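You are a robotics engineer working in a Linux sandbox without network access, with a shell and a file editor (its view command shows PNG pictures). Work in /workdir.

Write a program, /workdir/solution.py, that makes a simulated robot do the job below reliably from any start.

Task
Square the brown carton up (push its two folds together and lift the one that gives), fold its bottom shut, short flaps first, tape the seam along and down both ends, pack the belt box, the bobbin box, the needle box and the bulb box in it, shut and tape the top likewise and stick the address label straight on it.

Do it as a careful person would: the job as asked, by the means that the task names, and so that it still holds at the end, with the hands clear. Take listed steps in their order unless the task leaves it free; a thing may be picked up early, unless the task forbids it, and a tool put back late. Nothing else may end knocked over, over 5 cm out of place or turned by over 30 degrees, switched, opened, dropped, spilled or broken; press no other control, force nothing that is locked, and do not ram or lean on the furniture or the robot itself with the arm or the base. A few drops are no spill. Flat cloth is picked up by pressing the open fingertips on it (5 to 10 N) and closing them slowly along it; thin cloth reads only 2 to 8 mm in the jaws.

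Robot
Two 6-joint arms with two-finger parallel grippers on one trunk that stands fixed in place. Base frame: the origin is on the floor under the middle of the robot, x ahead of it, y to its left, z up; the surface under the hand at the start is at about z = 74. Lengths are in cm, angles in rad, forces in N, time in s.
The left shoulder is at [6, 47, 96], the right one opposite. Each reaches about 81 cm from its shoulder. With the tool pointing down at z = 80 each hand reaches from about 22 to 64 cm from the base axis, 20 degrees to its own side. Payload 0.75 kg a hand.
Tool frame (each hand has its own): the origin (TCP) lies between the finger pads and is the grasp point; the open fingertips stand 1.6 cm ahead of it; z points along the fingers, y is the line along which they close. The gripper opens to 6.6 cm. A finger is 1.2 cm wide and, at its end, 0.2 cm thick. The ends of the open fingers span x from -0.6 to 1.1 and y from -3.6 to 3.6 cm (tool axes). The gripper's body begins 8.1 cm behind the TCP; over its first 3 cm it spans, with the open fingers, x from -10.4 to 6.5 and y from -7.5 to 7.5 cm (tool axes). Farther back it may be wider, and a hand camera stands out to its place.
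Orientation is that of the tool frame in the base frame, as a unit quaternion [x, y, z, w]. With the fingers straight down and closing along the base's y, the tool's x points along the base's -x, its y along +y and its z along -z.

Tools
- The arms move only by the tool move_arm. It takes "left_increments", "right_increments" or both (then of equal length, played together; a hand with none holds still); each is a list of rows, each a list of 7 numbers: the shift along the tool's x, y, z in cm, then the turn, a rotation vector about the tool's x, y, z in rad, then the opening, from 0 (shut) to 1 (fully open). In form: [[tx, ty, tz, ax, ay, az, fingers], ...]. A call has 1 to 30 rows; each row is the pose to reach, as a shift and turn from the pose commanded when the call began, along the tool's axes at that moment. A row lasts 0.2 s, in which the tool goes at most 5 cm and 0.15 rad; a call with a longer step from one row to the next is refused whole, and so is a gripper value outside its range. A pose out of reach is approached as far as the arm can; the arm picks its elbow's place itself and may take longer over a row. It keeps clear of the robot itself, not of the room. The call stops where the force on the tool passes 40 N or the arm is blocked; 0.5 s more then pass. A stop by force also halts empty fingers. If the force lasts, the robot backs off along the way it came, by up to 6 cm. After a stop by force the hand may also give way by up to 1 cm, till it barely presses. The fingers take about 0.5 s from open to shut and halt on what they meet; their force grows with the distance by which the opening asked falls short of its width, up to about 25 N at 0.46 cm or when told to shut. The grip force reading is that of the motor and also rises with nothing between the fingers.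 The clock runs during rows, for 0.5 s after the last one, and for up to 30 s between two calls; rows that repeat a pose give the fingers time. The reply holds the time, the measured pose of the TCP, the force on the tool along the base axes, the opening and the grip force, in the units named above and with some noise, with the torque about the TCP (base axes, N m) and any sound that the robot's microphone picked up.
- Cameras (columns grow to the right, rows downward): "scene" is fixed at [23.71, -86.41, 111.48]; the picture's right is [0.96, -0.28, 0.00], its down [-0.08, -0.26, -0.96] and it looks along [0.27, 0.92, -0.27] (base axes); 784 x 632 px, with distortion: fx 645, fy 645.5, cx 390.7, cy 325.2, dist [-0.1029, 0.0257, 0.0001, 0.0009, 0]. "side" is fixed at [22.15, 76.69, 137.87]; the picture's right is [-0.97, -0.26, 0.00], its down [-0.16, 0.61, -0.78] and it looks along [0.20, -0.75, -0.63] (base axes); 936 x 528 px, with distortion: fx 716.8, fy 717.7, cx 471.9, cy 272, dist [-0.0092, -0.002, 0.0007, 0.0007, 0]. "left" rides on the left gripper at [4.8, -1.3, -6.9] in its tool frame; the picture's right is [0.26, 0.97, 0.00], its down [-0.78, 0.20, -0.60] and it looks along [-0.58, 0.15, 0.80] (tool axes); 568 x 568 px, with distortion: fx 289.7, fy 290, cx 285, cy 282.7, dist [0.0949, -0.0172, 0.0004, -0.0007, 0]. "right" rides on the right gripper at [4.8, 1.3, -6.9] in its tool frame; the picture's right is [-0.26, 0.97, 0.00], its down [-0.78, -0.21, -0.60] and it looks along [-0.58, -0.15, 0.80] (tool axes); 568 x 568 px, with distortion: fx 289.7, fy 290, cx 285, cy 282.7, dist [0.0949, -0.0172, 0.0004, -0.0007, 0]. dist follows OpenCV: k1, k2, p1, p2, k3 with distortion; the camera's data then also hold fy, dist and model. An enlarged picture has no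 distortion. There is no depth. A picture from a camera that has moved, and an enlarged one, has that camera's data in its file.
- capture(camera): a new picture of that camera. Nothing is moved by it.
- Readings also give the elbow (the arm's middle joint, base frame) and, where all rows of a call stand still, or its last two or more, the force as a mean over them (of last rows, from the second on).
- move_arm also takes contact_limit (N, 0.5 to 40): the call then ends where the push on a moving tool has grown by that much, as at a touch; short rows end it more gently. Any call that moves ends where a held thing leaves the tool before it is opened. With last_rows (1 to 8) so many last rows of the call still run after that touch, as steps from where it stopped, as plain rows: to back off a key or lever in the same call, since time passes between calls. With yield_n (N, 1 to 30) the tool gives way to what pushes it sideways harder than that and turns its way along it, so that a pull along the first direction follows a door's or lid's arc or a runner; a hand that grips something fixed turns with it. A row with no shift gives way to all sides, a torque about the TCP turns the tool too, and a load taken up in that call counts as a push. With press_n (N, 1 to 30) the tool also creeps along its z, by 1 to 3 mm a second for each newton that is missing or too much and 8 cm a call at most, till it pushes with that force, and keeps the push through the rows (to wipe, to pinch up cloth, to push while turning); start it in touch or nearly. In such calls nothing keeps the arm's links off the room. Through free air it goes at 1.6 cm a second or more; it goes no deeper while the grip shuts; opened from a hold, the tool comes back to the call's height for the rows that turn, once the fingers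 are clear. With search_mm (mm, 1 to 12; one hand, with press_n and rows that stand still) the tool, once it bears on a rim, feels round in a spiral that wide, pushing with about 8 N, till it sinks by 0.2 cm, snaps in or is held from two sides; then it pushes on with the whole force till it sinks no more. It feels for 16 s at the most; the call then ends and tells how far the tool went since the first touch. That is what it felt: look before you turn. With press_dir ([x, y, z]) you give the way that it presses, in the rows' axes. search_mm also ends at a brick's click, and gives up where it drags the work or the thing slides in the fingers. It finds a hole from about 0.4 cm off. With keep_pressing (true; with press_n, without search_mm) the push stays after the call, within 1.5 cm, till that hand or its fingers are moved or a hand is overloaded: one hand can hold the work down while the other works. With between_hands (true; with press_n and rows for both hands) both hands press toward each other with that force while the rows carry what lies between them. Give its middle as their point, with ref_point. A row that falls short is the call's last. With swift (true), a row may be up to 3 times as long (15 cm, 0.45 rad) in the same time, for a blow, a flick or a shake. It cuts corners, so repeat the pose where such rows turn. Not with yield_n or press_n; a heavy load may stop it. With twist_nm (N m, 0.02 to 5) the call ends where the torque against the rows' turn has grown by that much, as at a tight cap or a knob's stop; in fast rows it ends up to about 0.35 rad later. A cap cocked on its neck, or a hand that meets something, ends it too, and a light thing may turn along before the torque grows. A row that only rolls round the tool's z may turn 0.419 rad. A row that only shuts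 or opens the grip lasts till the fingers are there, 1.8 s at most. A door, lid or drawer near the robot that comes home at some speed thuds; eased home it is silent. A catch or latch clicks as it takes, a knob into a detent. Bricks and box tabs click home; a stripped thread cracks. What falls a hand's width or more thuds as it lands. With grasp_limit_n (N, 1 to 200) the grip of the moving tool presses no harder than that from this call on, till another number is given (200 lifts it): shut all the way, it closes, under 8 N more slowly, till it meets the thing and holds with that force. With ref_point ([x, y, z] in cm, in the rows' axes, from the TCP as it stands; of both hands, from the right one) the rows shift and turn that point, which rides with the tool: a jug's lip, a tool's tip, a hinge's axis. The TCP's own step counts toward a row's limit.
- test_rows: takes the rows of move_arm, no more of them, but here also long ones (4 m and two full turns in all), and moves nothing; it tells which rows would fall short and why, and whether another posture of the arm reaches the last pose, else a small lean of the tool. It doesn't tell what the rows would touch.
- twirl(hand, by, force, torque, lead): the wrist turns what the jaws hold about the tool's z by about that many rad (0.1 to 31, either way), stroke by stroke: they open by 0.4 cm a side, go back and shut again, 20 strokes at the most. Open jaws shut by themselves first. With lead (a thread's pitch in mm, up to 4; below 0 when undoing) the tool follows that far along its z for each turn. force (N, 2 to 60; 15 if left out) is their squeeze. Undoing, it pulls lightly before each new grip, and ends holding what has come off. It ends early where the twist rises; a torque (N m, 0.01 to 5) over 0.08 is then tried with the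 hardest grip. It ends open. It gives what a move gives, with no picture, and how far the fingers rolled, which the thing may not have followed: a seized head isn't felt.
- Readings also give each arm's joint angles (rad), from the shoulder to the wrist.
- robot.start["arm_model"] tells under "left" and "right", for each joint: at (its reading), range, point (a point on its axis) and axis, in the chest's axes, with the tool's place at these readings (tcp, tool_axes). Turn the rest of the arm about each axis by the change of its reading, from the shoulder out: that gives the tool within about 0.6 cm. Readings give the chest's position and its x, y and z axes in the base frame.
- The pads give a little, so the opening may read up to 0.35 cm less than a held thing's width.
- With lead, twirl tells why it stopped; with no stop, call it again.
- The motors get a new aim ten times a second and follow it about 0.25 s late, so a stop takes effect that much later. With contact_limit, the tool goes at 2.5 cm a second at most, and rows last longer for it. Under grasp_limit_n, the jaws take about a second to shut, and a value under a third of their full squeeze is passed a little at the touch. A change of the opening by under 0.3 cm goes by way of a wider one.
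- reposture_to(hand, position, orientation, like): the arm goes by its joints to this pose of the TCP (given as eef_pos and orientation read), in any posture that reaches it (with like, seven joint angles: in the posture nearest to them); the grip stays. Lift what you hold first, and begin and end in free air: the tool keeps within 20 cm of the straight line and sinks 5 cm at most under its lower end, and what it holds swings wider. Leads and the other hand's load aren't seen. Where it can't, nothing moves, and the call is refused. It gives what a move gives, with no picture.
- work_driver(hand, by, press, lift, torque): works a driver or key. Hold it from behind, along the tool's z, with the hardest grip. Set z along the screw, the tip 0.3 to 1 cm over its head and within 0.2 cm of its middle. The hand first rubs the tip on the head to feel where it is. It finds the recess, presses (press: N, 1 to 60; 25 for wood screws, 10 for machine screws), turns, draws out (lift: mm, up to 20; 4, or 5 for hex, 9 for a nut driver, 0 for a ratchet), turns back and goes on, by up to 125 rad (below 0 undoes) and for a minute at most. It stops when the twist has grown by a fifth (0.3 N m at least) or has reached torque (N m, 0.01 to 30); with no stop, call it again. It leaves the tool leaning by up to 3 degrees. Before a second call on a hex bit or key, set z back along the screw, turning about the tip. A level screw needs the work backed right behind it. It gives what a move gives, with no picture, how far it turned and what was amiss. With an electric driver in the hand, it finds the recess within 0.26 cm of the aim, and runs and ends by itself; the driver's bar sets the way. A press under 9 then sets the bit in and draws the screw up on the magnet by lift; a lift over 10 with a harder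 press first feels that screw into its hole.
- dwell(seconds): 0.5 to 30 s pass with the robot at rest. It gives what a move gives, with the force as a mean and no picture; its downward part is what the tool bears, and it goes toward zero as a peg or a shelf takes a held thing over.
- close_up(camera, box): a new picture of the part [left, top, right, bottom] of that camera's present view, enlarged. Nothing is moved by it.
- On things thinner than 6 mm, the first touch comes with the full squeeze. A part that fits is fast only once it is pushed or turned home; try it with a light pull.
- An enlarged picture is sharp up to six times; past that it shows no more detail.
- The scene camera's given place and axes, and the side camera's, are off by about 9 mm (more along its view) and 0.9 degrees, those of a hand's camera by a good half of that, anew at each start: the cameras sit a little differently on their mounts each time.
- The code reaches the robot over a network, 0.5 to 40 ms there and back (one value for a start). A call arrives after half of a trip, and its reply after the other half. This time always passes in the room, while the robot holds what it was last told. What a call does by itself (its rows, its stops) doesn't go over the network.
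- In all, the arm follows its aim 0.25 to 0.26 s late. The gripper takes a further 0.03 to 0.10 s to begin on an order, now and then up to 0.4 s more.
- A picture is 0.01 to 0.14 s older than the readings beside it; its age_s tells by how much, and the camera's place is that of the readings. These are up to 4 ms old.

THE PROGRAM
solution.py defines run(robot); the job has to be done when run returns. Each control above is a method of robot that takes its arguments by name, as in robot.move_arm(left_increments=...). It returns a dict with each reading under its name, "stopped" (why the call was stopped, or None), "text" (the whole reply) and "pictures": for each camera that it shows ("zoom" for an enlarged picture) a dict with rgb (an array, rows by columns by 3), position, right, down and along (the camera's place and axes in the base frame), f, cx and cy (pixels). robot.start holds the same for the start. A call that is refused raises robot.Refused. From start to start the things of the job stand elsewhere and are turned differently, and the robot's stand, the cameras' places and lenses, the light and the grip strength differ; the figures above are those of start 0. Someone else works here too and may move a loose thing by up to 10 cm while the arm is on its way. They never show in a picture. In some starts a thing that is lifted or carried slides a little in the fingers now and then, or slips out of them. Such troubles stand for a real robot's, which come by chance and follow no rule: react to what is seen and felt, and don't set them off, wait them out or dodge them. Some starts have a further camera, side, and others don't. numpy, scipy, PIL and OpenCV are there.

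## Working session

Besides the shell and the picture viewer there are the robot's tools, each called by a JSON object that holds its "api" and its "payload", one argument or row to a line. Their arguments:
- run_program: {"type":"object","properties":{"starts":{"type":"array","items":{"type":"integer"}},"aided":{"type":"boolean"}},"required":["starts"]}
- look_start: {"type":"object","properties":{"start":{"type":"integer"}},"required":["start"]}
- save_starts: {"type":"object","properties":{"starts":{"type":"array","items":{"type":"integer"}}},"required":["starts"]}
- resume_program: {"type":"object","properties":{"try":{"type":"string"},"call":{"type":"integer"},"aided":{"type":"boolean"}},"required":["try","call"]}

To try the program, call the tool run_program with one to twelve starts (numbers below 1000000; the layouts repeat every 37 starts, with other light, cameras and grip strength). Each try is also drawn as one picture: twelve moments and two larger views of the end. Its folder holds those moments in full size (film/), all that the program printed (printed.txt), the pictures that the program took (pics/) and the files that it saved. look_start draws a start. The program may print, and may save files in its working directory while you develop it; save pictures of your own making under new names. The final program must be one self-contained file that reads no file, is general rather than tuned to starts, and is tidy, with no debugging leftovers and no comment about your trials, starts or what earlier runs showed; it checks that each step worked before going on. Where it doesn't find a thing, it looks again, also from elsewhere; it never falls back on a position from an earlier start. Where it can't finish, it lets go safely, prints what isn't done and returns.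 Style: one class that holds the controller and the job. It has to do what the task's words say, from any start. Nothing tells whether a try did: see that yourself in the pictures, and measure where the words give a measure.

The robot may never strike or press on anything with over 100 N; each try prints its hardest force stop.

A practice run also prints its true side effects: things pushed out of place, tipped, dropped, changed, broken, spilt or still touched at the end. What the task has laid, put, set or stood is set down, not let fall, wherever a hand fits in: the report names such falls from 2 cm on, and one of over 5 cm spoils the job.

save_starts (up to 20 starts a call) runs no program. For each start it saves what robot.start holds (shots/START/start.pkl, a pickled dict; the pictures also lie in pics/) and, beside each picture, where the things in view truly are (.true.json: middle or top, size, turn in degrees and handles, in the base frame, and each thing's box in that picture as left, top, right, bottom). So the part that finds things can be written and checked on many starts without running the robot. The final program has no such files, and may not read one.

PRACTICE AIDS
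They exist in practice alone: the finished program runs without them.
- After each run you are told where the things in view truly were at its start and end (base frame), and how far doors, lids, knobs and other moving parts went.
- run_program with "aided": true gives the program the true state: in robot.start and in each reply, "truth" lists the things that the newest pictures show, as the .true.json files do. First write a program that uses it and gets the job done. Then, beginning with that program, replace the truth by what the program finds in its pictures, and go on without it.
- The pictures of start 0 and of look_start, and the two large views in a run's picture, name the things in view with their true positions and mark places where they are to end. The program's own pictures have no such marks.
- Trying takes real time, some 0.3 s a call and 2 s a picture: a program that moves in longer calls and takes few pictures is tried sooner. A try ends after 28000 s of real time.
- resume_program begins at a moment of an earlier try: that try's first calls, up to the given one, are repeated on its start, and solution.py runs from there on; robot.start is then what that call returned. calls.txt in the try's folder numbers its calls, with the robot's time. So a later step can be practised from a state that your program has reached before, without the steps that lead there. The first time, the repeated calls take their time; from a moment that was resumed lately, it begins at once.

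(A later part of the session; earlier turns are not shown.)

```bash
cd /workdir; cat lib/core.py
```

```text
import numpy as np
import cv2
from scipy.optimize import least_squares
from scipy.spatial.transform import Rotation

LEFT, RIGHT = HANDS = ("left", "right")
X, Y, Z = np.eye(3)
TABLE = 74.0
JOINTS = [0, 1, 3, 4, 5, 6]
UPPER_ARM, FOREARM, HAND_LENGTH, ELBOW_OFFSET = 30.594, 30.0, 19.975, 0.1974
TOOL_IN_WRIST = np.array([[0.0, 0, 1], [0, 1, 0], [-1, 0, 0]])
JOINT_FRICTION = np.array([4.0, 9.5, 8.5, 3.0, 3.0, 6.0]) / 1000
JOINT_SAG = np.array([0.0, 3.5, 2.8, 7.0, 0.7, -2.5]) / 1000
JOINT_STIFFNESS = np.array([70.0, 190, 160, 40, 55, 20])
TIP = 1.6
FULL_GAP = 6.6
rad = np.radians


class Stuck(Exception):
    pass


def unit(v):
    v = np.asarray(v, float)
    return v / np.linalg.norm(v)


def rot(v):
    return Rotation.from_rotvec(v).as_matrix()


def rotvec(R):
    return Rotation.from_matrix(R).as_rotvec()


def pose(p, R=None):
    T = np.eye(4)
    T[:3, 3] = p
    if R is not None:
        T[:3, :3] = R
    return T


def inv(T):
    return pose(-T[:3, :3].T @ T[:3, 3], T[:3, :3].T)


def apply(T, points):
    return np.asarray(points, float) @ T[:3, :3].T + T[:3, 3]


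def shift(T, d):
    return pose(T[:3, 3] + d, T[:3, :3])


def turn_about(T, point, v):
    R = rot(v)
    return pose(point - R @ point, R) @ T


def axes(z, y):
    z = unit(z)
    y = unit(y - z * (z @ y))
    return np.c_[np.cross(y, z), y, z]


def blend(A, B, s):
    return pose(A[:3, 3] + (B[:3, 3] - A[:3, 3]) * s, A[:3, :3] @ rot(rotvec(A[:3, :3].T @ B[:3, :3]) * s))


def span(A, B, distance, angle):
    """How far two poses are apart, in units of a distance or an angle, whichever is more."""
    return max(np.linalg.norm(B[:3, 3] - A[:3, 3]) / distance, np.linalg.norm(rotvec(A[:3, :3].T @ B[:3, :3])) / angle)


def camera_pose(picture):
    return pose(picture["position"], Rotation.from_matrix(np.c_[picture["right"], picture["down"], picture["along"]]).as_matrix())


def tip(p, R, side=0.0):
    """The tool pose that has the fingertips' middle, or a point `side` cm off it along y, at p."""
    return pose(np.asarray(p, float) - TIP * R[:, 2] - side * R[:, 1], R)


def spin(axis, angles):
    """Rotation matrices about a coordinate axis, one for each angle."""
    R = np.zeros(np.shape(angles) + (3, 3))
    i, j = (axis + 1) % 3, (axis + 2) % 3
    R[..., axis, axis] = 1
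    R[..., i, i] = R[..., j, j] = np.cos(angles)
    R[..., j, i] = np.sin(angles)
    R[..., i, j] = -R[..., j, i]
    return R


def block(centre, size, R=None):
    return pose(centre, R), np.asarray(size, float) / 2


def grid(xs, ys, zs, radius=0.0):
    return [(x, y, z, radius) for x in xs for y in ys for z in zs]


def hand_spheres(opening):
    """Points with radii that outline the gripper, in the tool frame."""
    gap = opening * FULL_GAP / 2
    spheres = []
    for back in (0.0, 1.5, 3.0, 5.0, 6.7):
        wide, inner, outer = 0.6 + 0.32 * back, gap + 0.1 * back, gap + 0.2 + 0.38 * back
        spheres += grid((-wide, wide), (-outer, -inner, inner, outer), (TIP - back,))
    spheres += grid((-2.5, 1.5), np.linspace(-7.5, 7.5, 7), (-7.1, -9.9))
    spheres += grid((4.0, 6.2), (-2.4, 0.0, 2.4), (-6.7, -8.9))
    spheres += grid((-11.0, -8.5, -6.0), (-2.7, 0.0, 2.7), (-9.1, -13.7))
    spheres += grid((0.0,), (0.0,), (-12.0, -15.0, -18.0, -20.0), 3.4)
    return np.array(spheres)


def block_distance(points, solid):
    T, half = solid
    d = np.abs((points - T[:3, 3]) @ T[:3, :3]) - half
    return np.linalg.norm(np.maximum(d, 0), axis=-1) + np.minimum(d.max(axis=-1), 0)


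class Arms:
    def __init__(self, robot):
        self.robot = robot
        self.last = robot.start
        chest = np.array(robot.start["chest position"])
        model = robot.start["arm_model"]
        self.shoulder = {h: chest + model[h]["point"][1] for h in HANDS}
        self.sense = {h: np.sign(model[h]["axis"][0][2]) for h in HANDS}
        self.limits = np.array(model[LEFT]["range"])[JOINTS] + [0.1, -0.1]
        self.limits[4] = 0.2, 2.0
        self.limits[2, 0] = 0.4
        self.offset = {h: np.zeros(6) for h in HANDS}
        self.opening = {h: 1.0 for h in HANDS}
        self.load = {h: np.zeros((0, 4)) for h in HANDS}
        self.commanded, self.aim, self.drift, self.bias = {}, {}, {}, {}
        for h in HANDS:
            self.resync(h)
        self.mount = {h: inv(self.commanded[h]) @ camera_pose(robot.start["pictures"][h]) for h in HANDS}
        self.solids = {"table": block([70, 0, TABLE - 5], [94, 300, 10]),
                       "platform": block([-10, 0, 73.5], [57, 130, 20])}
        self.rng = np.random.default_rng(0)

    # ---- kinematics

    def chain(self, h, q):
        """Elbow, wrist, tool position and tool axes for joint angles q (any leading shape)."""
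        q, s = np.asarray(q, float), self.sense[h]
        waist = spin(2, s * q[..., 0])
        elbow = self.shoulder[h] + UPPER_ARM * (waist @ spin(1, q[..., 1] + ELBOW_OFFSET))[..., 2]
        fore = waist @ spin(1, q[..., 1] + q[..., 2] - np.pi / 2)
        wrist = elbow + FOREARM * fore[..., 0]
        R = fore @ spin(0, s * q[..., 3]) @ spin(1, q[..., 4]) @ spin(0, s * q[..., 5]) @ TOOL_IN_WRIST
        return elbow, wrist, wrist + HAND_LENGTH * R[..., 2], R

    def fk(self, h, q):
        return pose(*self.chain(h, q)[2:])

    def ik(self, h, T):
        """The joint angles that put the tool at the poses T, with the wrist bent forward; NaN where it is too far."""
        s, T = self.sense[h], np.asarray(T)
        x, y, z = np.moveaxis(T[..., :3, 3] - HAND_LENGTH * T[..., :3, 2] - self.shoulder[h], -1, 0)
        d = np.sqrt(x * x + y * y + z * z)
        d = np.where((d > 12) & (d < UPPER_ARM + FOREARM - 0.2), d, np.nan)
        q0 = s * np.arctan2(y, x)
        upper = np.arctan2(np.hypot(x, y), z) - np.arccos((UPPER_ARM ** 2 + d * d - FOREARM ** 2) / (2 * UPPER_ARM * d))
        bend = np.arccos((d * d - UPPER_ARM ** 2 - FOREARM ** 2) / (2 * UPPER_ARM * FOREARM))
        M = np.swapaxes(spin(2, s * q0) @ spin(1, upper + bend - np.pi / 2), -1, -2) @ T[..., :3, :3] @ TOOL_IN_WRIST.T
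        return np.stack([q0, upper - ELBOW_OFFSET, bend + ELBOW_OFFSET, s * np.arctan2(M[..., 1, 0], -M[..., 2, 0]),
                         np.arccos(np.clip(M[..., 0, 0], -1, 1)), s * np.arctan2(M[..., 0, 1], M[..., 0, 2])], -1)

    def leeway(self, Q):
        """How far joint angles stay from their limits and from the stretched arm; negative if they are out of reach."""
        return np.nan_to_num(np.minimum(Q - self.limits[:, 0], self.limits[:, 1] - Q).min(-1), nan=-1.0)

    def postures(self, h, T):
        q = self.ik(h, T)
        return [q] if self.leeway(q) > 0 else []

    def follow(self, h, poses, q=None, jump=0.7):
        """Joint angles along closely spaced poses, starting from q; None if the arm cannot follow them."""
        Q = self.ik(h, poses)
        if self.leeway(Q).min() > 0 and np.abs(np.diff(Q, axis=0, prepend=[Q[0] if q is None else q])).max() <= jump:
            return Q
        return None

    def loaded(self, h, T, force, point=(0, 0, TIP)):
        """The pose to aim at so that the soft arm, held at T by what it touches, pushes with this force at a tool point."""
        q = self.ik(h, T)
        if self.leeway(q) <= 0:
            raise Stuck(f"a pose is out of the {h} hand's reach")
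        p, R = self.chain(h, q + np.r_[np.eye(6) * 1e-4, np.zeros((1, 6))])[2:]
        p = p + R @ np.array(point, float)
        return self.fk(h, q + (p[:6] - p[6]) / 1e-2 @ force / JOINT_STIFFNESS)

    def read_pose(self, h):
        return pose(self.last[h + "_eef_pos"], Rotation.from_quat(self.last[h + "_orientation"]).as_matrix())

    def joints(self, h):
        coarse, fine = np.array(self.last[h + "_joint angles"])[JOINTS], self.ik(h, self.read_pose(h))
        return (fine if np.abs(fine - coarse).max() < 0.03 else coarse) + self.offset[h]

    def at(self, h):
        return self.fk(h, self.joints(h))

    def goal(self, h):
        return self.fk(h, self.aim[h])

    def tip_at(self, h, side=0.0):
        return apply(self.at(h), [0, side, TIP])

    def gap(self, h):
        return self.last[h + "_finger_gap"]

    def resync(self, h):
        self.commanded[h], self.aim[h] = self.read_pose(h), self.joints(h)
        self.drift[h], self.bias[h] = np.zeros(6), np.zeros(6)

    # ---- clearance

    def body(self, h, Q, opening=None):
        """Centres (poses x points x 3) and radii of the spheres that outline an arm and its load."""
        elbow, wrist, p, R = self.chain(h, np.atleast_2d(Q))
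        spheres = np.r_[hand_spheres(self.opening[h] if opening is None else opening), self.load[h]]
        hand = p[:, None] + np.einsum("nij,kj->nki", R, spheres[:, :3])
        along = np.linspace(0, 0.85, 6)[None, :, None]
        arm = elbow[:, None] * (1 - along) + wrist[:, None] * along
        return np.concatenate([hand, arm], 1), np.r_[spheres[:, 3], np.full(6, 3.4)]

    def clearance(self, h, Q, ignore=(), other=None, opening=None, detail=False):
        """The least distance to the known solids and to the other arm, for each row of joint angles."""
        points, radii = self.body(h, Q, opening)
        gaps = {name: (block_distance(points, solid) - radii).min(1)
                for name, solid in self.solids.items() if not name.startswith(tuple(ignore))}
        if "arm" not in ignore:
            mate = HANDS[h == LEFT]
            there, sizes = self.body(mate, self.aim[mate] if other is None else other)
            d2 = (points ** 2).sum(2)[:, :, None] + (there ** 2).sum(2)[:, None] - 2 * points @ there.transpose(0, 2, 1)
            gaps["arm"] = (np.sqrt(np.maximum(d2, 0)) - radii[:, None] - sizes).min((1, 2)) - 1.0
        if detail:
            return gaps
        return np.min(list(gaps.values()), 0)

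    def rate(self, h, way, ignore=(), opening=None):
        """How roomy a way through some poses is, in cm; nearness to the joints' limits counts like nearness to a solid."""
        Q = self.ik(h, way)
        leeway = self.leeway(Q).min()
        if leeway <= 0 or (len(Q) > 1 and np.abs(np.diff(Q, axis=0)).max() > 1.5):
            return -99.0
        return min(8 * leeway, self.clearance(h, Q, ignore, opening=opening).min())

    def choose(self, h, ways, ignore=(), opening=None, enough=2.0):
        """The roomiest of several ways; of those with enough room, the first."""
        rates = [min(self.rate(h, way, ignore, opening), enough) for way in ways]
        if max(rates) < -1.0:
            raise Stuck(f"the {h} hand has no room to work")
        return ways[int(np.argmax(rates))]

    def plan(self, h, target, margin=2.0, ignore=()):
        """A path by the joints from the present aim to the target angles that keeps clear of everything."""
        start = self.aim[h]
        weights = np.array([55, 55, 40, 18, 22, 12.0])
        ends = self.clearance(h, [start, target], ignore)

        def line(a, b):
            return np.linspace(a, b, int(np.linalg.norm((b - a) * weights) / 1.5) + 2)

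        def free(a, b):
            Q = line(a, b)
            need = np.full(len(Q), margin)
            for end, gap in zip((start, target), ends):
                need = np.minimum(need, gap - 0.15 + 0.15 * np.linalg.norm((Q - end) * weights, axis=1))
            return np.all(self.clearance(h, Q, ignore) >= need)

        def raised(q):
            T, options = self.fk(h, q), [[]]
            for d in (Z * 6, -T[:3, 2] * 6 + Z * 2, Z * 14, -T[:3, 2] * 8 + Z * 12, Z * 24 - X * 4):
                path = self.follow(h, [shift(T, d * s) for s in (0.25, 0.5, 0.75, 1)], q)
                if path is not None and free(q, path[-1]):
                    options.append([path[-1]])
            return options

        def length(nodes):
            return np.linalg.norm(np.diff(nodes, axis=0) * weights, axis=1).sum()

        if free(start, target):
            return [target]
        routes = [([start] + a, b + [target]) for a in raised(start) for b in raised(target)]
        for head, tail in sorted(routes, key=lambda r: length(r[0] + r[1])):
            if free(head[-1], tail[0]):
                return head[1:] + tail
        for attempt in range(400):
            head, tail = routes[self.rng.integers(len(routes))]
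            via = (head[-1] + tail[0]) / 2 + self.rng.normal(size=6) * [0.3, 0.3, 0.3, 0.5, 0.5, 0.7] * (0.5 + attempt / 300)
            via = np.clip(via - [0, 0.2, 0, 0, 0, 0], *self.limits.T)
            if self.clearance(h, via, ignore)[0] > margin and free(head[-1], via) and free(via, tail[0]):
                return head[1:] + [via] + tail
        raise Stuck(f"no free way for the {h} hand")

    # ---- motion

    def call(self, name, **arguments):
        reply = getattr(self.robot, name)(**arguments)
        if "left_eef_pos" in reply:
            self.last = reply
        return reply

    def motor_pose(self, h, q):
        """The pose to command so that the soft, rubbing joints come to the true angles q."""
        self.drift[h] = np.clip(self.drift[h] + (q - self.aim[h]) / 0.002, -1, 1)
        self.aim[h] = q
        return self.fk(h, q - self.offset[h] + JOINT_FRICTION * self.drift[h] - JOINT_SAG + self.bias[h])

    def play(self, paths, hold=0, **options):
        """Runs rows of true joint angles, for one hand or both; tells whether they ran to their end."""
        rows = [{h: self.commanded[h] for h in paths}]
        for i in range(max(len(Q) for Q in paths.values()) + hold):
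            before, after = rows[-1], {h: self.motor_pose(h, Q[min(i, len(Q) - 1)]) for h, Q in paths.items()}
            parts = int(max(span(before[h], after[h], 4.9, 0.147) for h in paths)) + 1
            rows += [{h: blend(before[h], after[h], (k + 1) / parts) for h in paths} for k in range(parts)]
        for chunk in np.array_split(rows[1:], np.ceil((len(rows) - 1) / 30)):
            steps = {h: [inv(self.commanded[h]) @ row[h] for row in chunk] for h in paths}
            reply = self.call("move_arm", **options, **{
                h + "_increments": [[*map(float, S[:3, 3]), *map(float, rotvec(S[:3, :3])), float(self.opening[h])] for S in steps[h]]
                for h in paths})
            self.commanded.update(chunk[-1])
            if reply["stopped"]:
                for h in paths:
                    self.resync(h)
                return False
        return True

    def settle(self, *hands, within=0.15):
        """Takes out what is left of the tracking error of hands that stand in free air."""
        for attempt in range(3):
            astray = [h for h in hands if span(self.at(h), self.goal(h), within, 0.02) > 1]
            if not astray:
                return
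            for h in astray:
                error = np.clip(self.aim[h] - self.joints(h), -0.04, 0.04)
                moves = np.abs(error) > 0.0015
                self.bias[h] = self.bias[h] + error * moves * np.where(error * self.drift[h] < 0, 0.5, 1.0)
                self.drift[h] = np.where(moves, np.sign(error), self.drift[h])
            self.play({h: [self.aim[h]] for h in astray})

    def move(self, left=None, right=None, speed=8.0, turn=0.6, hold=0, grip=None, **options):
        """Moves the tools on straight lines through true poses; lists for both hands keep in step."""
        ways = {h: list(way) if isinstance(way, list) else [way] for h, way in zip(HANDS, (left, right)) if way is not None}
        for h, opening in (grip or {}).items():
            self.opening[h] = opening
            ways.setdefault(h, [self.goal(h)])
        legs = max(len(way) for way in ways.values())
        ways = {h: [self.goal(h)] + way + way[-1:] * (legs - len(way)) for h, way in ways.items()}
        rows = np.max([[span(a, b, speed, turn) / 0.2 for a, b in zip(way, way[1:])] for way in ways.values()], 0)
        marks = np.r_[0, np.cumsum(rows + 1e-6)]
        times = np.interp(np.linspace(0, marks[-1], int(np.ceil(marks[-1])) + 1)[1:], marks, np.arange(legs + 1))
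        for refinement in range(4):
            paths = {h: self.follow(h, [blend(way[i], way[i + 1], t - i) for t in times for i in [min(int(t), legs - 1)]], self.aim[h], 2.0)
                     for h, way in ways.items()}
            if any(Q is None for Q in paths.values()):
                raise Stuck("a hand cannot follow its way")
            jumps = np.max([np.abs(np.diff(np.r_[[self.aim[h]], Q], axis=0)).max(1) for h, Q in paths.items()], 0) > 0.3
            if not jumps.any():
                break
            times = np.sort(np.r_[times, ((np.r_[0, times[:-1]] + times) / 2)[jumps]])
        else:
            raise Stuck("a hand's way twists its wrist")
        return self.play(paths, hold, **options)

    def travel(self, h, target, opening=None, margin=2.0, ignore=(), pace=1.0):
        """Goes through free air to a pose or to joint angles."""
        if np.shape(target) == (4, 4):
            options = self.postures(h, target)
            if not options:
                raise Stuck(f"a pose is out of the {h} hand's reach")
            target = min(options, key=lambda q: np.abs(q - self.aim[h]).sum())
        if opening is not None:
            self.opening[h] = opening
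        nodes = [self.aim[h]] + self.plan(h, target, margin, ignore)
        self.bias[h] = self.bias[h] * 0.5
        Q = np.concatenate([np.linspace(a, b, 60) for a, b in zip(nodes, nodes[1:])])
        p, R = self.chain(h, Q)[2:]
        turned = np.linalg.norm(rotvec(R[:-1].transpose(0, 2, 1) @ R[1:]), axis=1)
        cost = np.max([np.linalg.norm(np.diff(p, axis=0), axis=1) / 4.0, turned / 0.135, np.abs(np.diff(Q, axis=0)).max(1) / 0.2], 0)
        marks = np.r_[0, np.cumsum(cost / pace + 1e-9)]
        times = np.linspace(0, marks[-1], int(np.ceil(marks[-1])) + 1)[1:]
        if not self.play({h: np.array([np.interp(times, marks, column) for column in Q.T]).T}):
            raise Stuck(f"the {h} hand met something on its way")

    def viewpoint(self, h, eye, target, margin=2.0, ignore=()):
        """The nearest free posture that has the hand's camera at `eye`, looking at `target`."""
        along = unit(np.asarray(target, float) - eye)
        first = axes(along, X if abs(along[0]) < 0.9 else Z)
        options = [q for roll in np.arange(0, 6.28, 0.2)
                   for q in self.postures(h, pose(eye, first @ rot(Z * roll)) @ inv(self.mount[h])) if abs(q[4]) > 0.25]
        if options:
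            options = np.array(options)
            options = options[self.clearance(h, options, ignore) > margin]
        if not len(options):
            return None
        return min(options, key=lambda q: np.linalg.norm(q - self.aim[h]))
```

```bash
cd /workdir; cat lib/job.py; cat lib/dj.py; cat dry.py
```

```text
from core import *

SHORT, LONG = 0, 1
HALF = np.array([11.17, 7.67])
HINGE = (4.7, 5.1)
FLAP, BOARD = 7.5, 0.35
TOP = 5.3
UPSIDE_DOWN, UPRIGHT = 86.6, 79.3
OWN = {LEFT: 1, RIGHT: -1}
ROLLER = np.array([13.9, -5.3, 0.1])
GUN_SPHERES = np.array([(-13.5, -1.7, 0, 2), (-10, -1.7, 0, 2), (3.4, 0.2, 0, 6), (13.9, -5.3, 1.5, 1.7),
                        (13.9, -5.3, -1.5, 1.7), (10.5, -3, 0, 3)])
GUN_SAG = 46
LABEL = np.array([11.4, 7.6])


def frame(xy, azimuth, z):
    return pose([xy[0], xy[1], z], rot(Z * rad(azimuth)))


def heading(T):
    return np.degrees(np.arctan2(T[1, 0], T[0, 0]))


def lean(azimuth, pitch, roll=0):
    """Tool axes that point toward an azimuth, pitch degrees below level; the housing is on top at roll 0."""
    return rot(Z * rad(azimuth)) @ rot(Y * rad(pitch + 90)) @ rot(Z * rad(roll))


def flap(K, kind, sign, angle):
    """The frame in the middle of an upper flap's hinge: x along it, y out of the outer face, z toward the free edge."""
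    n, f = np.eye(3)[kind] * sign, rad(angle)
    return K @ pose(n * HALF[kind] + Z * HINGE[kind], axes(Z * np.cos(f) - n * np.sin(f), n * np.cos(f) + Z * np.sin(f)))


def carton_solids(K, short, long):
    solids = {}
    for kind, name in ((SHORT, "short"), (LONG, "long")):
        for sign in (-1, 1):
            width, wall, F = 2 * HALF[1 - kind], flap(K, kind, sign, 0), flap(K, kind, sign, (short, long)[kind])
            depth = wall[2, 3] - TABLE
            solids[f"carton {name} wall {sign}"] = block(apply(wall, [0, 0, -depth / 2]), [width, BOARD, depth], wall[:3, :3])
            solids[f"carton {name} flap {sign}"] = block(apply(F, [0, 0, FLAP / 2]), [width, BOARD, FLAP], F[:3, :3])
    return solids


def gun_solids(G):
    return {"gun roll": block(apply(G, [3.4, 0.2, 0]), [10.8, 10.8, 5.8], G[:3, :3]),
            "gun head": block(apply(G, [11.5, -3.5, 0]), [7.5, 6.5, 5.8], G[:3, :3]),
            "gun handle": block(apply(G, [-8.7, -1.9, -0.5]), [13, 3.4, 4.0], G[:3, :3])}


def gun_pose(roller, along, angle):
    """The gun's pose with its roller at a point; at angle 0 the roller is lowest, then it swings forward under the roll."""
    b = rad(angle)
    x, y = -Z * np.cos(b) - along * np.sin(b), -along * np.cos(b) + Z * np.sin(b)
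    R = np.c_[x, y, np.cross(x, y)]
    return pose(roller - R @ ROLLER, R)


class Job(Arms):
    def forget(self, prefix):
        self.solids = {name: solid for name, solid in self.solids.items() if not name.startswith(prefix)}

    def note_carton(self, K, short=0, long=0):
        self.forget("carton")
        self.solids.update(carton_solids(K, short, long))

    def park(self, h):
        self.travel(h, tip([36, 26 * OWN[h], 103], lean(-45 * OWN[h], 70)), opening=1)

    def slide(self, K, goal):
        """Takes the open carton by its two short flaps and moves it over the table."""
        steps = [shift(blend(K, goal, s), Z * z) for s, z in ((0, 0), (0, 0.8), (0.33, 0.8), (0.67, 0.8), (1, 0.8), (1, -0.2))]
        ways = {}
        for h, s in OWN.items():
            grips = [tip([s * HALF[SHORT], 0, HINGE[SHORT] + 5], axes(-Z + Y * s * np.tan(rad(slant)), X * roll))
                     for slant in (10, 20, 30, 40, 50) for roll in (-s, s)]
            ways[h] = self.choose(h, [[shift(K @ G, Z * 4.5)] + [k @ G for k in steps] for G in grips], ("carton", "arm"))
        for h in HANDS:
            self.travel(h, ways[h][0], opening=0.6, margin=1.5)
        self.settle(*HANDS)
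        self.move(**{h: ways[h][1] for h in HANDS}, speed=6)
        self.move(grip={LEFT: 0, RIGHT: 0}, hold=2, grasp_limit_n=200)
        self.mark("pinched")
        self.move(**{h: ways[h][2:] for h in HANDS}, speed=6, turn=0.4)
        self.move(grip={LEFT: 0.5, RIGHT: 0.5}, hold=1)
        self.move(**{h: shift(ways[h][-1], Z * 5) for h in HANDS})

    def fold_short_flaps(self, K):
        """Presses both short flaps deep into the carton and holds them there, so that they spring back to level."""
        def push(h, angle, gap=0.3):
            s = OWN[h]
            inward = np.interp(angle, [0, 90, 150], [20, 25, 0] if h == LEFT else [5, 8, 0])
            slant, across = np.interp(angle, [0, 150], [10, 17]), np.interp(angle, [0, 150], [0, 2.7])
            point = apply(flap(K, SHORT, s, angle), [0, gap, np.interp(angle, [0, 90, 135], [6.3, 5, 4])])
            R = K[:3, :3] @ axes(-Z - X * s * np.tan(rad(inward)) + Y * s * np.tan(rad(slant)), -X * s)
            return tip(point + K[:3, 1] * s * across, R)

        for h in HANDS:
            self.travel(h, push(h, 0, 2.2), opening=0, margin=1.2)
        self.settle(*HANDS)
        self.move(**{h: [push(h, a) for a in (0, 15, 30, 45, 60, 75, 90)] + [push(h, a, 0) for a in (105, 120, 135, 145, 155)]
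                     for h in HANDS}, speed=6, hold=1)
        self.mark("short 155")
        self.call("dwell", seconds=20)
        self.move(**{h: [push(h, a, 1) for a in (135, 120, 100, 75)] + [shift(push(h, 60, 1), Z * 6)] for h in HANDS})

    def long_flap_tip(self, K, h, angle, gap=0.3):
        point = apply(flap(K, LONG, -OWN[h], angle), [0, gap, np.interp(angle, [0, 90], [6.3, 5])])
        return tip(point, lean(-90, np.interp(angle, [0, 90], [30, 38])) if h == LEFT else lean(90, 40))

    def fold_long_flaps(self, K, start):
        """Shuts both long flaps; the left fingertips stay on the seam and keep them down."""
        for h in HANDS:
            self.travel(h, self.long_flap_tip(K, h, start, 2), opening=0, margin=1.2)
        self.settle(*HANDS)
        self.move(**{h: [self.long_flap_tip(K, h, a) for a in np.linspace(start, 90, 8)] for h in HANDS}, speed=6, hold=2)
        self.mark("long 90")
        self.call("dwell", seconds=15)
        left, right = (self.goal(h)[:3, :3] for h in HANDS)
        self.move(left=tip(apply(K, [2, 1.3, TOP]), left), right=tip(apply(K, [0, 5.5, TOP + 0.1]), right), speed=4)
        self.move(left=tip(apply(K, [2, 1.3, TOP - 1.3]), left), right=tip(apply(K, [0, 9, TOP + 6]), right), hold=2)

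    def gun_grip(self, G):
        return G @ tip([-6.2, -1.9, -2.3], axes(-Z + X * 0.05, -Y))

    def take_gun(self, G):
        """Lifts the gun by its handle; it swings down in the jaws till the handle's end rests against the palm."""
        P = self.gun_grip(G)
        self.travel(RIGHT, shift(P, Z * 8), opening=0.8)
        self.settle(RIGHT)
        self.move(right=P, hold=1)
        self.move(grip={RIGHT: 0}, hold=4, grasp_limit_n=200)
        self.forget("gun")
        self.move(right=shift(P, Z * 22), speed=6, hold=5)
        held = inv(P) @ turn_about(G, P[:3, 3], G[:3, 1] * rad(GUN_SAG))
        self.load[RIGHT] = np.c_[apply(held, GUN_SPHERES[:, :3]), GUN_SPHERES[:, 3]]
        return held

    def return_gun(self, G):
        P, head = self.gun_grip(G), apply(G, [15, -5.3, -2.9])
        arc = [pose(turn_about(P, head, G[:3, 1] * rad(a))[:3, 3], P[:3, :3]) for a in np.linspace(GUN_SAG, 0, 6)]
        self.travel(RIGHT, shift(arc[0], Z * 3), pace=0.6, margin=1)
        self.settle(RIGHT)
        self.move(right=arc, speed=5, hold=1)
        self.move(grip={RIGHT: 0.8}, hold=2)
        self.load[RIGHT] = np.zeros((0, 4))
        self.move(right=shift(P, Z * 10))
        self.solids.update(gun_solids(G))

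    def tape(self, K, held):
        """Rolls the tape up the far end, along the seam and down the near end, and pulls it over the blade."""
        along, top = K[:3, 0], apply(K, [0, 0, TOP])

        def roll(*points, speed=4):
            self.move(right=[gun_pose(top + along * t + Z * z, along, b) @ inv(held) for t, z, b in points], speed=speed, hold=1)

        self.travel(RIGHT, gun_pose(top - along * 16 - Z * 3, along, 0) @ inv(held), pace=0.6, margin=1)
        self.settle(RIGHT)
        roll((-13, -6, 0), (-9, -6, 0))
        self.mark("wall")
        roll((-9, -1, 0), (-9, 0, 3), (-9, 0.3, 5), (-8, 0, 10), (-6, 0, 15))
        self.mark("edge")
        holding = self.goal(LEFT)
        aside = tip(apply(K, [-1, -6, TOP - 1.3]), lean(-90, 30))
        self.move(left=[shift(holding, Z * 2.5), shift(aside, Z * 2.5), aside])
        roll((0, 0, 25), (10, 0, 45))
        self.mark("top")
        roll((10.7, -0.3, 52), (9.5, -1.2, 58), (7.5, -2, 60), (7.5, -6, 60))
        self.mark("down")
        roll((11, -6.5, 50), (12, -8, 30), (18, -8, 30))
        self.mark("cut")
        roll((18, 6, 30), speed=8)
        self.move(left=shift(self.goal(LEFT), Z * 6))
from dev import DevMix,Fake,OFF0,pickle
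from job import *
SC=('scene',(160,160,560,500));SD=('side',(400,100,760,400))
class DJ(DevMix,Job):
    cams=(SC,);only=None
    def mark(s,tag):
        s.rep(tag)
        if s.only is None or tag in s.only: s.snap(*s.cams,tag=tag)
    def true_carton(s,default):
        if isinstance(s.robot,Fake): return default
        s.truth={};s.call('capture',camera='scene');t=s.truth
        yaw=t['brown carton']['yaw'];n=rot(Z*rad(yaw+90))@X;p=np.array(t['brown carton']['centre'],float)
        ctr=p+n*7.67*np.sign(n@(default[:3,3]-p))
        K=frame(ctr,yaw%180 if yaw%180>60 else yaw%180+180,default[2,3]);print('carton',K[:3,3],heading(K));return K
    def worst(c,h,poses,**k):
        Q=c.ik(h,np.array(poses));lee=c.leeway(Q)
        if lee.min()<=0: return f'{h} UNREACHABLE {lee.round(2)}'
        return f'{h} lee {lee.min():.2f} '+str({k:round(float(v.min()),1) for k,v in c.clearance(h,Q,detail=True,**k).items() if v.min()<2})
import sys; sys.path.insert(0,'/workdir/lib')
from dev import *
import runpy
runpy.run_path('/workdir/solution.py')['run'](Fake())
```

```bash
cd /workdir; cat lib/dev.py; for r in 023 039 044; do echo "=== $r"; cat runs/${r}_start0/solution.py; done
```

```text
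import pickle,os
from core import *
np.set_printoptions(precision=2,suppress=True,linewidth=200)
OFF0={'left':rad([-0.84,-0.66,0.18,1.59,0.91,-0.5]),'right':rad([-1.4,-0.12,-0.42,0.7,3.84,-3.76])}
class DevMix:
    n=0
    def __init__(s,robot):
        if 'left' not in robot.start.get('pictures',{}) or 'arm_model' not in robot.start or 'right' not in robot.start['pictures']:
            st=pickle.load(open('/workdir/shots/0/start.pkl','rb'));real=robot.start
            class R: pass
            r=R();r.start=st;super().__init__(r);s.robot=robot
            if 'left_eef_pos' in real: s.last=real
        else: super().__init__(robot)
    def setup(s,state=None,off=True):
        s.shots=[];s.truth={};s.log=[]
        if state:
            d=pickle.load(open('/workdir/runs/'+state+'.pkl','rb'))
            if 'dq' in d:
                s.offset=d['dq'];s.commanded=d['cmd'];s.aim=d['q'];s.opening=d['open'];s.n=d['n'];s.last=d['last']
            else: d.pop('limits',0);s.__dict__.update(d)
        elif off:
            s.offset=dict(OFF0)
            for h in HANDS:s.resync(h)
        return s
    def save(s,name):
        if isinstance(s.robot,Fake): return
        d={k:v for k,v in s.__dict__.items() if k not in('robot','shots','log')};d['n']=s.n
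        d['last']={k:v for k,v in s.last.items() if k!='pictures'}
        pickle.dump(d,open(name+'.pkl','wb'));print('saved',name,'at call',s.n)
    def call(s,name,**kw):
        s.n+=1
        if isinstance(s.robot,Fake):
            s.last=dict(s.last)
            for h in HANDS:
                q=np.zeros(7);q[JOINTS]=s.aim[h]-s.offset[h];s.last[h+'_joint angles']=q;T=s.fk(h,q[JOINTS]);s.last[h+'_eef_pos']=T[:3,3];s.last[h+'_orientation']=Rotation.from_matrix(T[:3,:3]).as_quat()
                if h+'_increments' in kw:
                    a=np.array([[0]*7]+kw[h+'_increments']);step=np.linalg.norm(np.diff(a[:,:3],axis=0),axis=1).max()
                    tn=max(np.linalg.norm(rotvec(rot(p[3:6]).T@rot(q_[3:6]))) for p,q_ in zip(a,a[1:]))
                    if step>5 or tn>.15: print('DRY: long row',s.n,h,step,tn)
            z={'rgb':np.zeros((10,10,3),np.uint8)}
            return dict(s.last,stopped=None,pictures={k:z for k in('zoom','left','right','side','scene')})
        r=super().call(name,**kw)
        for t in r.get('truth',[]):s.truth[t['name']]=t
        if name=='move_arm':
            extra=[l for l in r['text'].split('\n') if not l.startswith(('left_','right_','chest','t:','stops so far')) and 'joints allow' not in l]
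            if extra: print('   !',s.n,str(extra)[:260])
            for h in HANDS:
                if h+'_increments' in kw:
                    s.log.append((h,s.n,s.aim[h].copy(),s.joints(h),s.drift[h].copy()))
                    if np.abs(s.joints(h)-s.aim[h]).max()>.3: print('   joint miss',h,s.joints(h),s.aim[h])
        return r
    def force(s,h): return np.array(s.last[h+'_contact_force'])
    def rep(s,tag='',hands=HANDS):
        if isinstance(s.robot,Fake):
            print(tag,*[f"{h[0]} q{s.aim[h].round(1)} "+str({k:round(float(v[0]),1) for k,v in s.clearance(h,s.aim[h],detail=True).items() if v[0]<2}) for h in hands]);return
        print(tag,'#%d'%s.n,*[f"{h[0]}: tip {s.tip_at(h).round(1)} err {(s.at(h)[:3,3]-s.goal(h)[:3,3]).round(1)} F {s.force(h).round(0)} g {s.gap(h)}" for h in hands])
    def snap(s,*cams,tag='',quiet=False):
        s.truth={}
        for c in cams or('side','scene'):
            if isinstance(c,str): im=s.call('capture',camera=c)['pictures'][c]['rgb']
            else: im=s.call('close_up',camera=c[0],box=list(c[1]))['pictures']['zoom']['rgb']
            im=np.ascontiguousarray(im[...,::-1]);cv2.putText(im,f'{tag} #{s.n}',(8,30),0,1,(0,255,255),2);s.shots.append(im)
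        if not quiet:s.show(tag)
    def show(s,tag=''):
        o=[]
        for n,t in sorted(s.truth.items()):
            if 'now' in t:
                if abs(t['now'])>.6 and n not in('brown carton back wall',): o.append(''.join(w[0] for w in n.split()[2:])+':%g'%t['now'])
            elif n in('brown carton','red tape gun') or ('tape' in n):o.append(f"{n[-6:]}{t.get('centre')}y{t.get('yaw')}t{t.get('tilt')}")
        if o:print('   T',tag,' '.join(o))
    def sheet(s,cols=4,w=400):
        if isinstance(s.robot,Fake): return
        if os.path.exists('/workdir/tmp/m.png'): os.remove('/workdir/tmp/m.png')
        pickle.dump(s.log,open('log.pkl','wb'))
        ims=[cv2.resize(i,(w,int(i.shape[0]*w/i.shape[1])),interpolation=cv2.INTER_AREA) for i in s.shots]
        if not ims:return
        H=max(i.shape[0] for i in ims);cols=min(cols,len(ims));M=np.zeros((H*((len(ims)+cols-1)//cols),cols*w,3),np.uint8)
        for k,i in enumerate(ims):M[k//cols*H:k//cols*H+i.shape[0],k%cols*w:k%cols*w+w]=i
        cv2.imwrite('/workdir/tmp/m.png',M)
class Dev(DevMix,Arms): pass
class Fake:
    """offline stand-in for the robot"""
    def __init__(s,start=0): s.start=pickle.load(open(f'/workdir/shots/{start}/start.pkl','rb'))
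GUN_SPH=np.array([(-13.5,-1.7,0,2),(-10,-1.7,0,2),(3.4,.2,0,6),(13.9,-5.3,1.5,1.7),(13.9,-5.3,-1.5,1.7),(10.5,-3,0,3)])
ROLLER=np.array([13.9,-5.3,0.1])
def gun_pose(roller,T,b):
    x=-Z*np.cos(b)-T*np.sin(b);y=-T*np.cos(b)+Z*np.sin(b);R=np.c_[x,y,np.cross(x,y)]
    return pose(np.asarray(roller,float)-R@ROLLER,R)

def lying(c,default=((47.7,2.2),6)):
    t=c.truth.get('brown carton',{'centre':[*default[0],0],'yaw':default[1]-90});yaw=rad(t['yaw']+90);u=rot([0,0,yaw])@Y;v=rot([0,0,yaw])@X
    M=np.array(t['centre'],float);M[2]=74.2
    return u,v,M+11*u,M-11*u
COR=np.array([(a,b,d) for a in(-11,11) for b in(-7.5,7.5) for d in(-12.65,12.65)])
def Kof(xy,yaw,tipping,lift=0):
    R=rot(Z*rad(yaw))@rot(Y*rad(tipping))@np.c_[Y,Z,X]
    return pose([*xy,TABLE+lift-(COR@R.T)[:,2].min()],R)
def tr(c,*names):
    for n in names:
        t=c.truth.get('brown carton'+(' '+n if n else ''))
        if t: print('   ',n,{k:v for k,v in t.items() if k in('centre','pivot','axis','now','top','yaw','tilt')})

def lean(az,pitch,roll=0):
    """tool pointing toward azimuth az, pitch deg below horizontal, housing up at roll 0"""
    return rot(Z*rad(az))@rot(Y*rad(pitch+90))@rot(Z*rad(roll))
=== 023
import sys; sys.path.insert(0,'/workdir/lib')
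from ctl import *
SC=('scene',(160,160,620,540));SD=('side',(440,200,620,380))
def run(robot):
    c=Ctl(robot)
    try: job(c)
    finally: c.sheet(4,400)
def frame(c):
    t=c.truth['brown carton'];yaw=rad(t['yaw']+90);u=rot([0,0,yaw])@Y;v=rot([0,0,yaw])@X
    M=np.array(t['centre']);M[2]=74.2
    return u,v,M+11*u,M-11*u,M-26*u
def job(c):
    yaw=rad(3.3);u=rot([0,0,yaw])@Y;v=rot([0,0,yaw])@X
    B=np.array([47.1,-9.6,74.2]);A=B+22*u;C=B-15*u
    RRf=lambda a:axes(-Z*np.cos(a)+u*np.sin(a),-v);RLf=lambda a:axes(-Z*np.cos(a)-u*np.sin(a),v)
    a=rad(52);RL=axes(v*np.sin(a)-Z*np.cos(a),v)
    low=lambda p:tip(p+RL[:,1]*3.4,RL)
    E=A-u*12.5-v*12.65;E[2]=74
    RR=RRf(.45)
    c.move(left=low(E-v*1.5+Z*5),right=tip(C-u*2+Z*6,RRf(.3)),lg=1,rg=.7)
    c.move(left=low(E-v*1.5+Z*1.2),right=tip(C-u*2-Z*.1,RR),speed=6,hold=1);c.rep('down')
    lt=lambda:(c.tip_at('left')-c.at('left')[:3,1]*3.4).round(2)
    c.move(left=low(E+v*1.0+Z*1.0),speed=3,hold=1);print(lt())
    c.move(left=low(E+v*1.0-Z*.6),speed=3,hold=1);print(lt())
    pr=C+u*1.2+Z*.2+v*.1
    c.move(right=tip(pr,RR),speed=3,hold=1);c.rep('push')
    c.move(right=[tip(pr+Z*3+u*.2,RR),tip(pr+Z*6.5+u*.9,RR)],speed=3,hold=1);c.rep('lift');c.snap(SC)
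    c.move(right=[tip(pr+Z*3+u*.2,RR),tip(pr,RR),tip(pr-u*2.5-Z*.2,RR)],speed=4,hold=1);c.rep('lower');c.snap(SC)
    c.move(left=[shift(c.goal['left'],Z*2.2),shift(c.goal['left'],Z*3-v*3)],speed=3);c.snap(SC,tag='unpin')
    u,v,A,B,C=frame(c);RL=RLf(.3)
    c.move(left=[shift(c.goal['left'],Z*8),tip(A+u*2+Z*10,RL),tip(A+u*2+Z*4,RL)],lg=.7)
    c.move(left=tip(A+u*2+Z*.1,RL),right=tip(C-u*1.5-Z*.1,RR),speed=5,hold=1);c.save('loose')
    c.move(left=tip(A-u*1.0+Z*.3-v*.5,RL),right=tip(C+u*1.8+Z*.2-v*.5,RR),speed=3,hold=1);c.rep('squeeze');c.snap(SC)
    for th,d in ((12,2),(20,2.5),(30,2.5),(45,2.5),(60,2)):
        t=rad(th);p=B-u*15*np.cos(t)+Z*(15*np.sin(t)+.2)+u*d-v*d*.3
        c.move(right=tip(p,RR),speed=4,hold=1);c.rep(th);c.snap(SC)
    c.save('up')
=== 039
import sys; sys.path.insert(0,'/workdir/lib')
from dev import *
SC=('scene',(160,160,620,540));SD=('side',(300,100,700,400))
def run(robot):
    c=Dev(robot).setup('038_start0/pre')
    try: job(c)
    finally: c.sheet(4,400)
def job(c):
    u,v,A,B=lying(c,((46.6,-8.1),7))
    RRf=lambda a:axes(-Z*np.cos(a)+u*np.sin(a),-v)
    wall=lambda O,th,r,out:O+r*(-u*np.cos(rad(th))+Z*np.sin(rad(th)))+out*(u*np.sin(rad(th))+Z*np.cos(rad(th)))
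    z=rot(Z*rad(-27))@(v*np.cos(.7)-Z*np.sin(.7));R=axes(z,np.cross(Z,z))@rot(Z*rad(30))
    E=B+u*11-v*11.0+Z*.15
    c.move(left=shift(c.goal(LEFT),u*3+Z*14),right=shift(c.goal(RIGHT),Z*7),speed=12)
    c.solids['carton']=block((A+B)/2-u*6+Z*4,[25,36,8],np.c_[v,u,Z])
    c.travel(LEFT,tip(E-v*4+Z*4,R),opening=0);c.settle(LEFT)
    c.move(left=[tip(E+Z*1.2,R),tip(E-Z*.8,R)],speed=4,hold=1);c.rep('pin',[LEFT])
    B=B-v*3
    C=lambda th:tip(wall(B,th,15.2,0)-Z*1.8-u*.8,RRf(.3))
    c.travel(RIGHT,shift(C(33),-u*2+Z*4),opening=.7)
    c.move(right=[shift(C(33),-u*2),C(33)]);c.snap(SC,tag='in')
    c.move(right=[C(t) for t in (45,60,75)]+[tip(wall(B,90,13,0),RRf(.45))],speed=6,hold=1);c.rep(90);c.snap(SC,tag='90');c.save('p90')
    W=lambda th:tip(wall(B,th,12.5,.3),RRf(.45))
    for ths in ((105,120),(135,150),(165,)):
        c.move(right=[W(t) for t in ths],speed=6,hold=1);c.rep(ths,[RIGHT]);c.snap(SC,tag=str(ths))
    c.move(right=[W(t) for t in (150,135,120,105,90,75,60,50)],speed=8,hold=3);c.snap(SC,tag='released');c.save('rel')
    c.call('dwell',seconds=10);c.snap(SC)
=== 044
import sys; sys.path.insert(0,'/workdir/lib')
from dev import *
SC=('scene',(160,100,600,480));SD=('side',(350,0,750,300))
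def run(robot):
    c=Dev(robot).setup('039_start0/p90')
    try: job(c)
    finally: c.sheet(4,400)
def job(c):
    u,v,A,B=lying(c,((46.6,-8.1),7));B=B-v*3
    RRf=lambda a:axes(-Z*np.cos(a)+u*np.sin(a),-v)
    wall=lambda O,th,r,out:O+r*(-u*np.cos(rad(th))+Z*np.sin(rad(th)))+out*(u*np.sin(rad(th))+Z*np.cos(rad(th)))
    W=lambda th:tip(wall(B,th,12.5,.3),RRf(.45))
    def go(*t,**k): c.move(right=[W(x) for x in t],speed=8,**k)
    go(105,120,130);c.call('dwell',seconds=20);go(120,110,95,80)
    c.solids.pop('carton',0)
    c.move(left=shift(c.goal(LEFT),Z*3-X*1),right=shift(c.goal(RIGHT),Z*8-Y*3),speed=12)
    u,v,A,B=lying(c,((47.0,-7.7),9));M=(A+B)/2
    c.solids['carton']=block(M+Z*7.4,[25.3,22.3,15.3],np.c_[v,u,Z])
    c.solids['tray']=block([42,27,76],[30,20,4]);c.solids['gun']=block([43,-39,77],[31,13,6])
    c.travel(LEFT,tip([30,28,98],axes(-Z+X*.5-Y*.3,Y)),opening=1,margin=1);c.save('square')
    way=[Kof(M[:2]+([39,-5]-M[:2])*s,9*(1-s),90*s,.2) for s in np.linspace(0,1,10)]+[Kof((39,-5),0,90,-.5)]
    R=axes([np.sin(.26),0,np.cos(.26)],-Y);G=lambda d:tip([0,7.5,-12.65+d],R)
    c.travel(RIGHT,way[0]@G(-2),opening=.6,margin=1);c.settle(RIGHT)
    c.move(right=way[0]@G(3),speed=5);c.move(grip={RIGHT:0},hold=2)
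    c.move(right=[k@G(3) for k in way[1:]],turn=.5)
    c.move(grip={RIGHT:.4},hold=1);c.move(right=shift(c.goal(RIGHT),Z*5-Y*3));c.snap('scene');c.shots=[];tr(c,'','left bottom flap','right bottom flap');c.save('stand')
    t=c.truth.get('brown carton',{'centre':[31.7,-5,0],'yaw':-90});n=rot(Z*rad(t['yaw']+90))@X;ctr=np.array(t['centre'],float)+n*7.6;ctr[2]=91.3;a=np.cross(Z,n)
    c.solids['carton']=block(ctr-Z*4.8,[15.3,22.5,25.2])
    def W(h,phi,r,out=.3):
        s=1 if h==RIGHT else -1;f=rad(phi);m=a*s;lam=rad(np.interp(phi,[0,90,135],[45,30,12]))
        return tip(ctr-m*11+n*.5+r*(np.sin(f)*m+np.cos(f)*Z)+out*(np.sin(f)*Z-np.cos(f)*m),axes(-Z+m*np.tan(lam)+n*.15,a))
    for h in HANDS: c.travel(h,W(h,0,6.3,2),opening=0,margin=1)
    c.settle(*HANDS);c.rep('in');c.save('in')
    r=lambda f:np.interp(f,[0,90,135],[6.3,5,4])
    def go(*fs,out=.3): c.move(**{h:[W(h,f,r(f),out) for f in fs] for h in HANDS},speed=5,hold=2)
    for fs in((10,),(20,),(30,45),(60,75,90)):
        go(*fs);c.rep(fs);c.snap(SC,tag=str(fs[-1]))
    c.save('h90');c.snap(SD)
```

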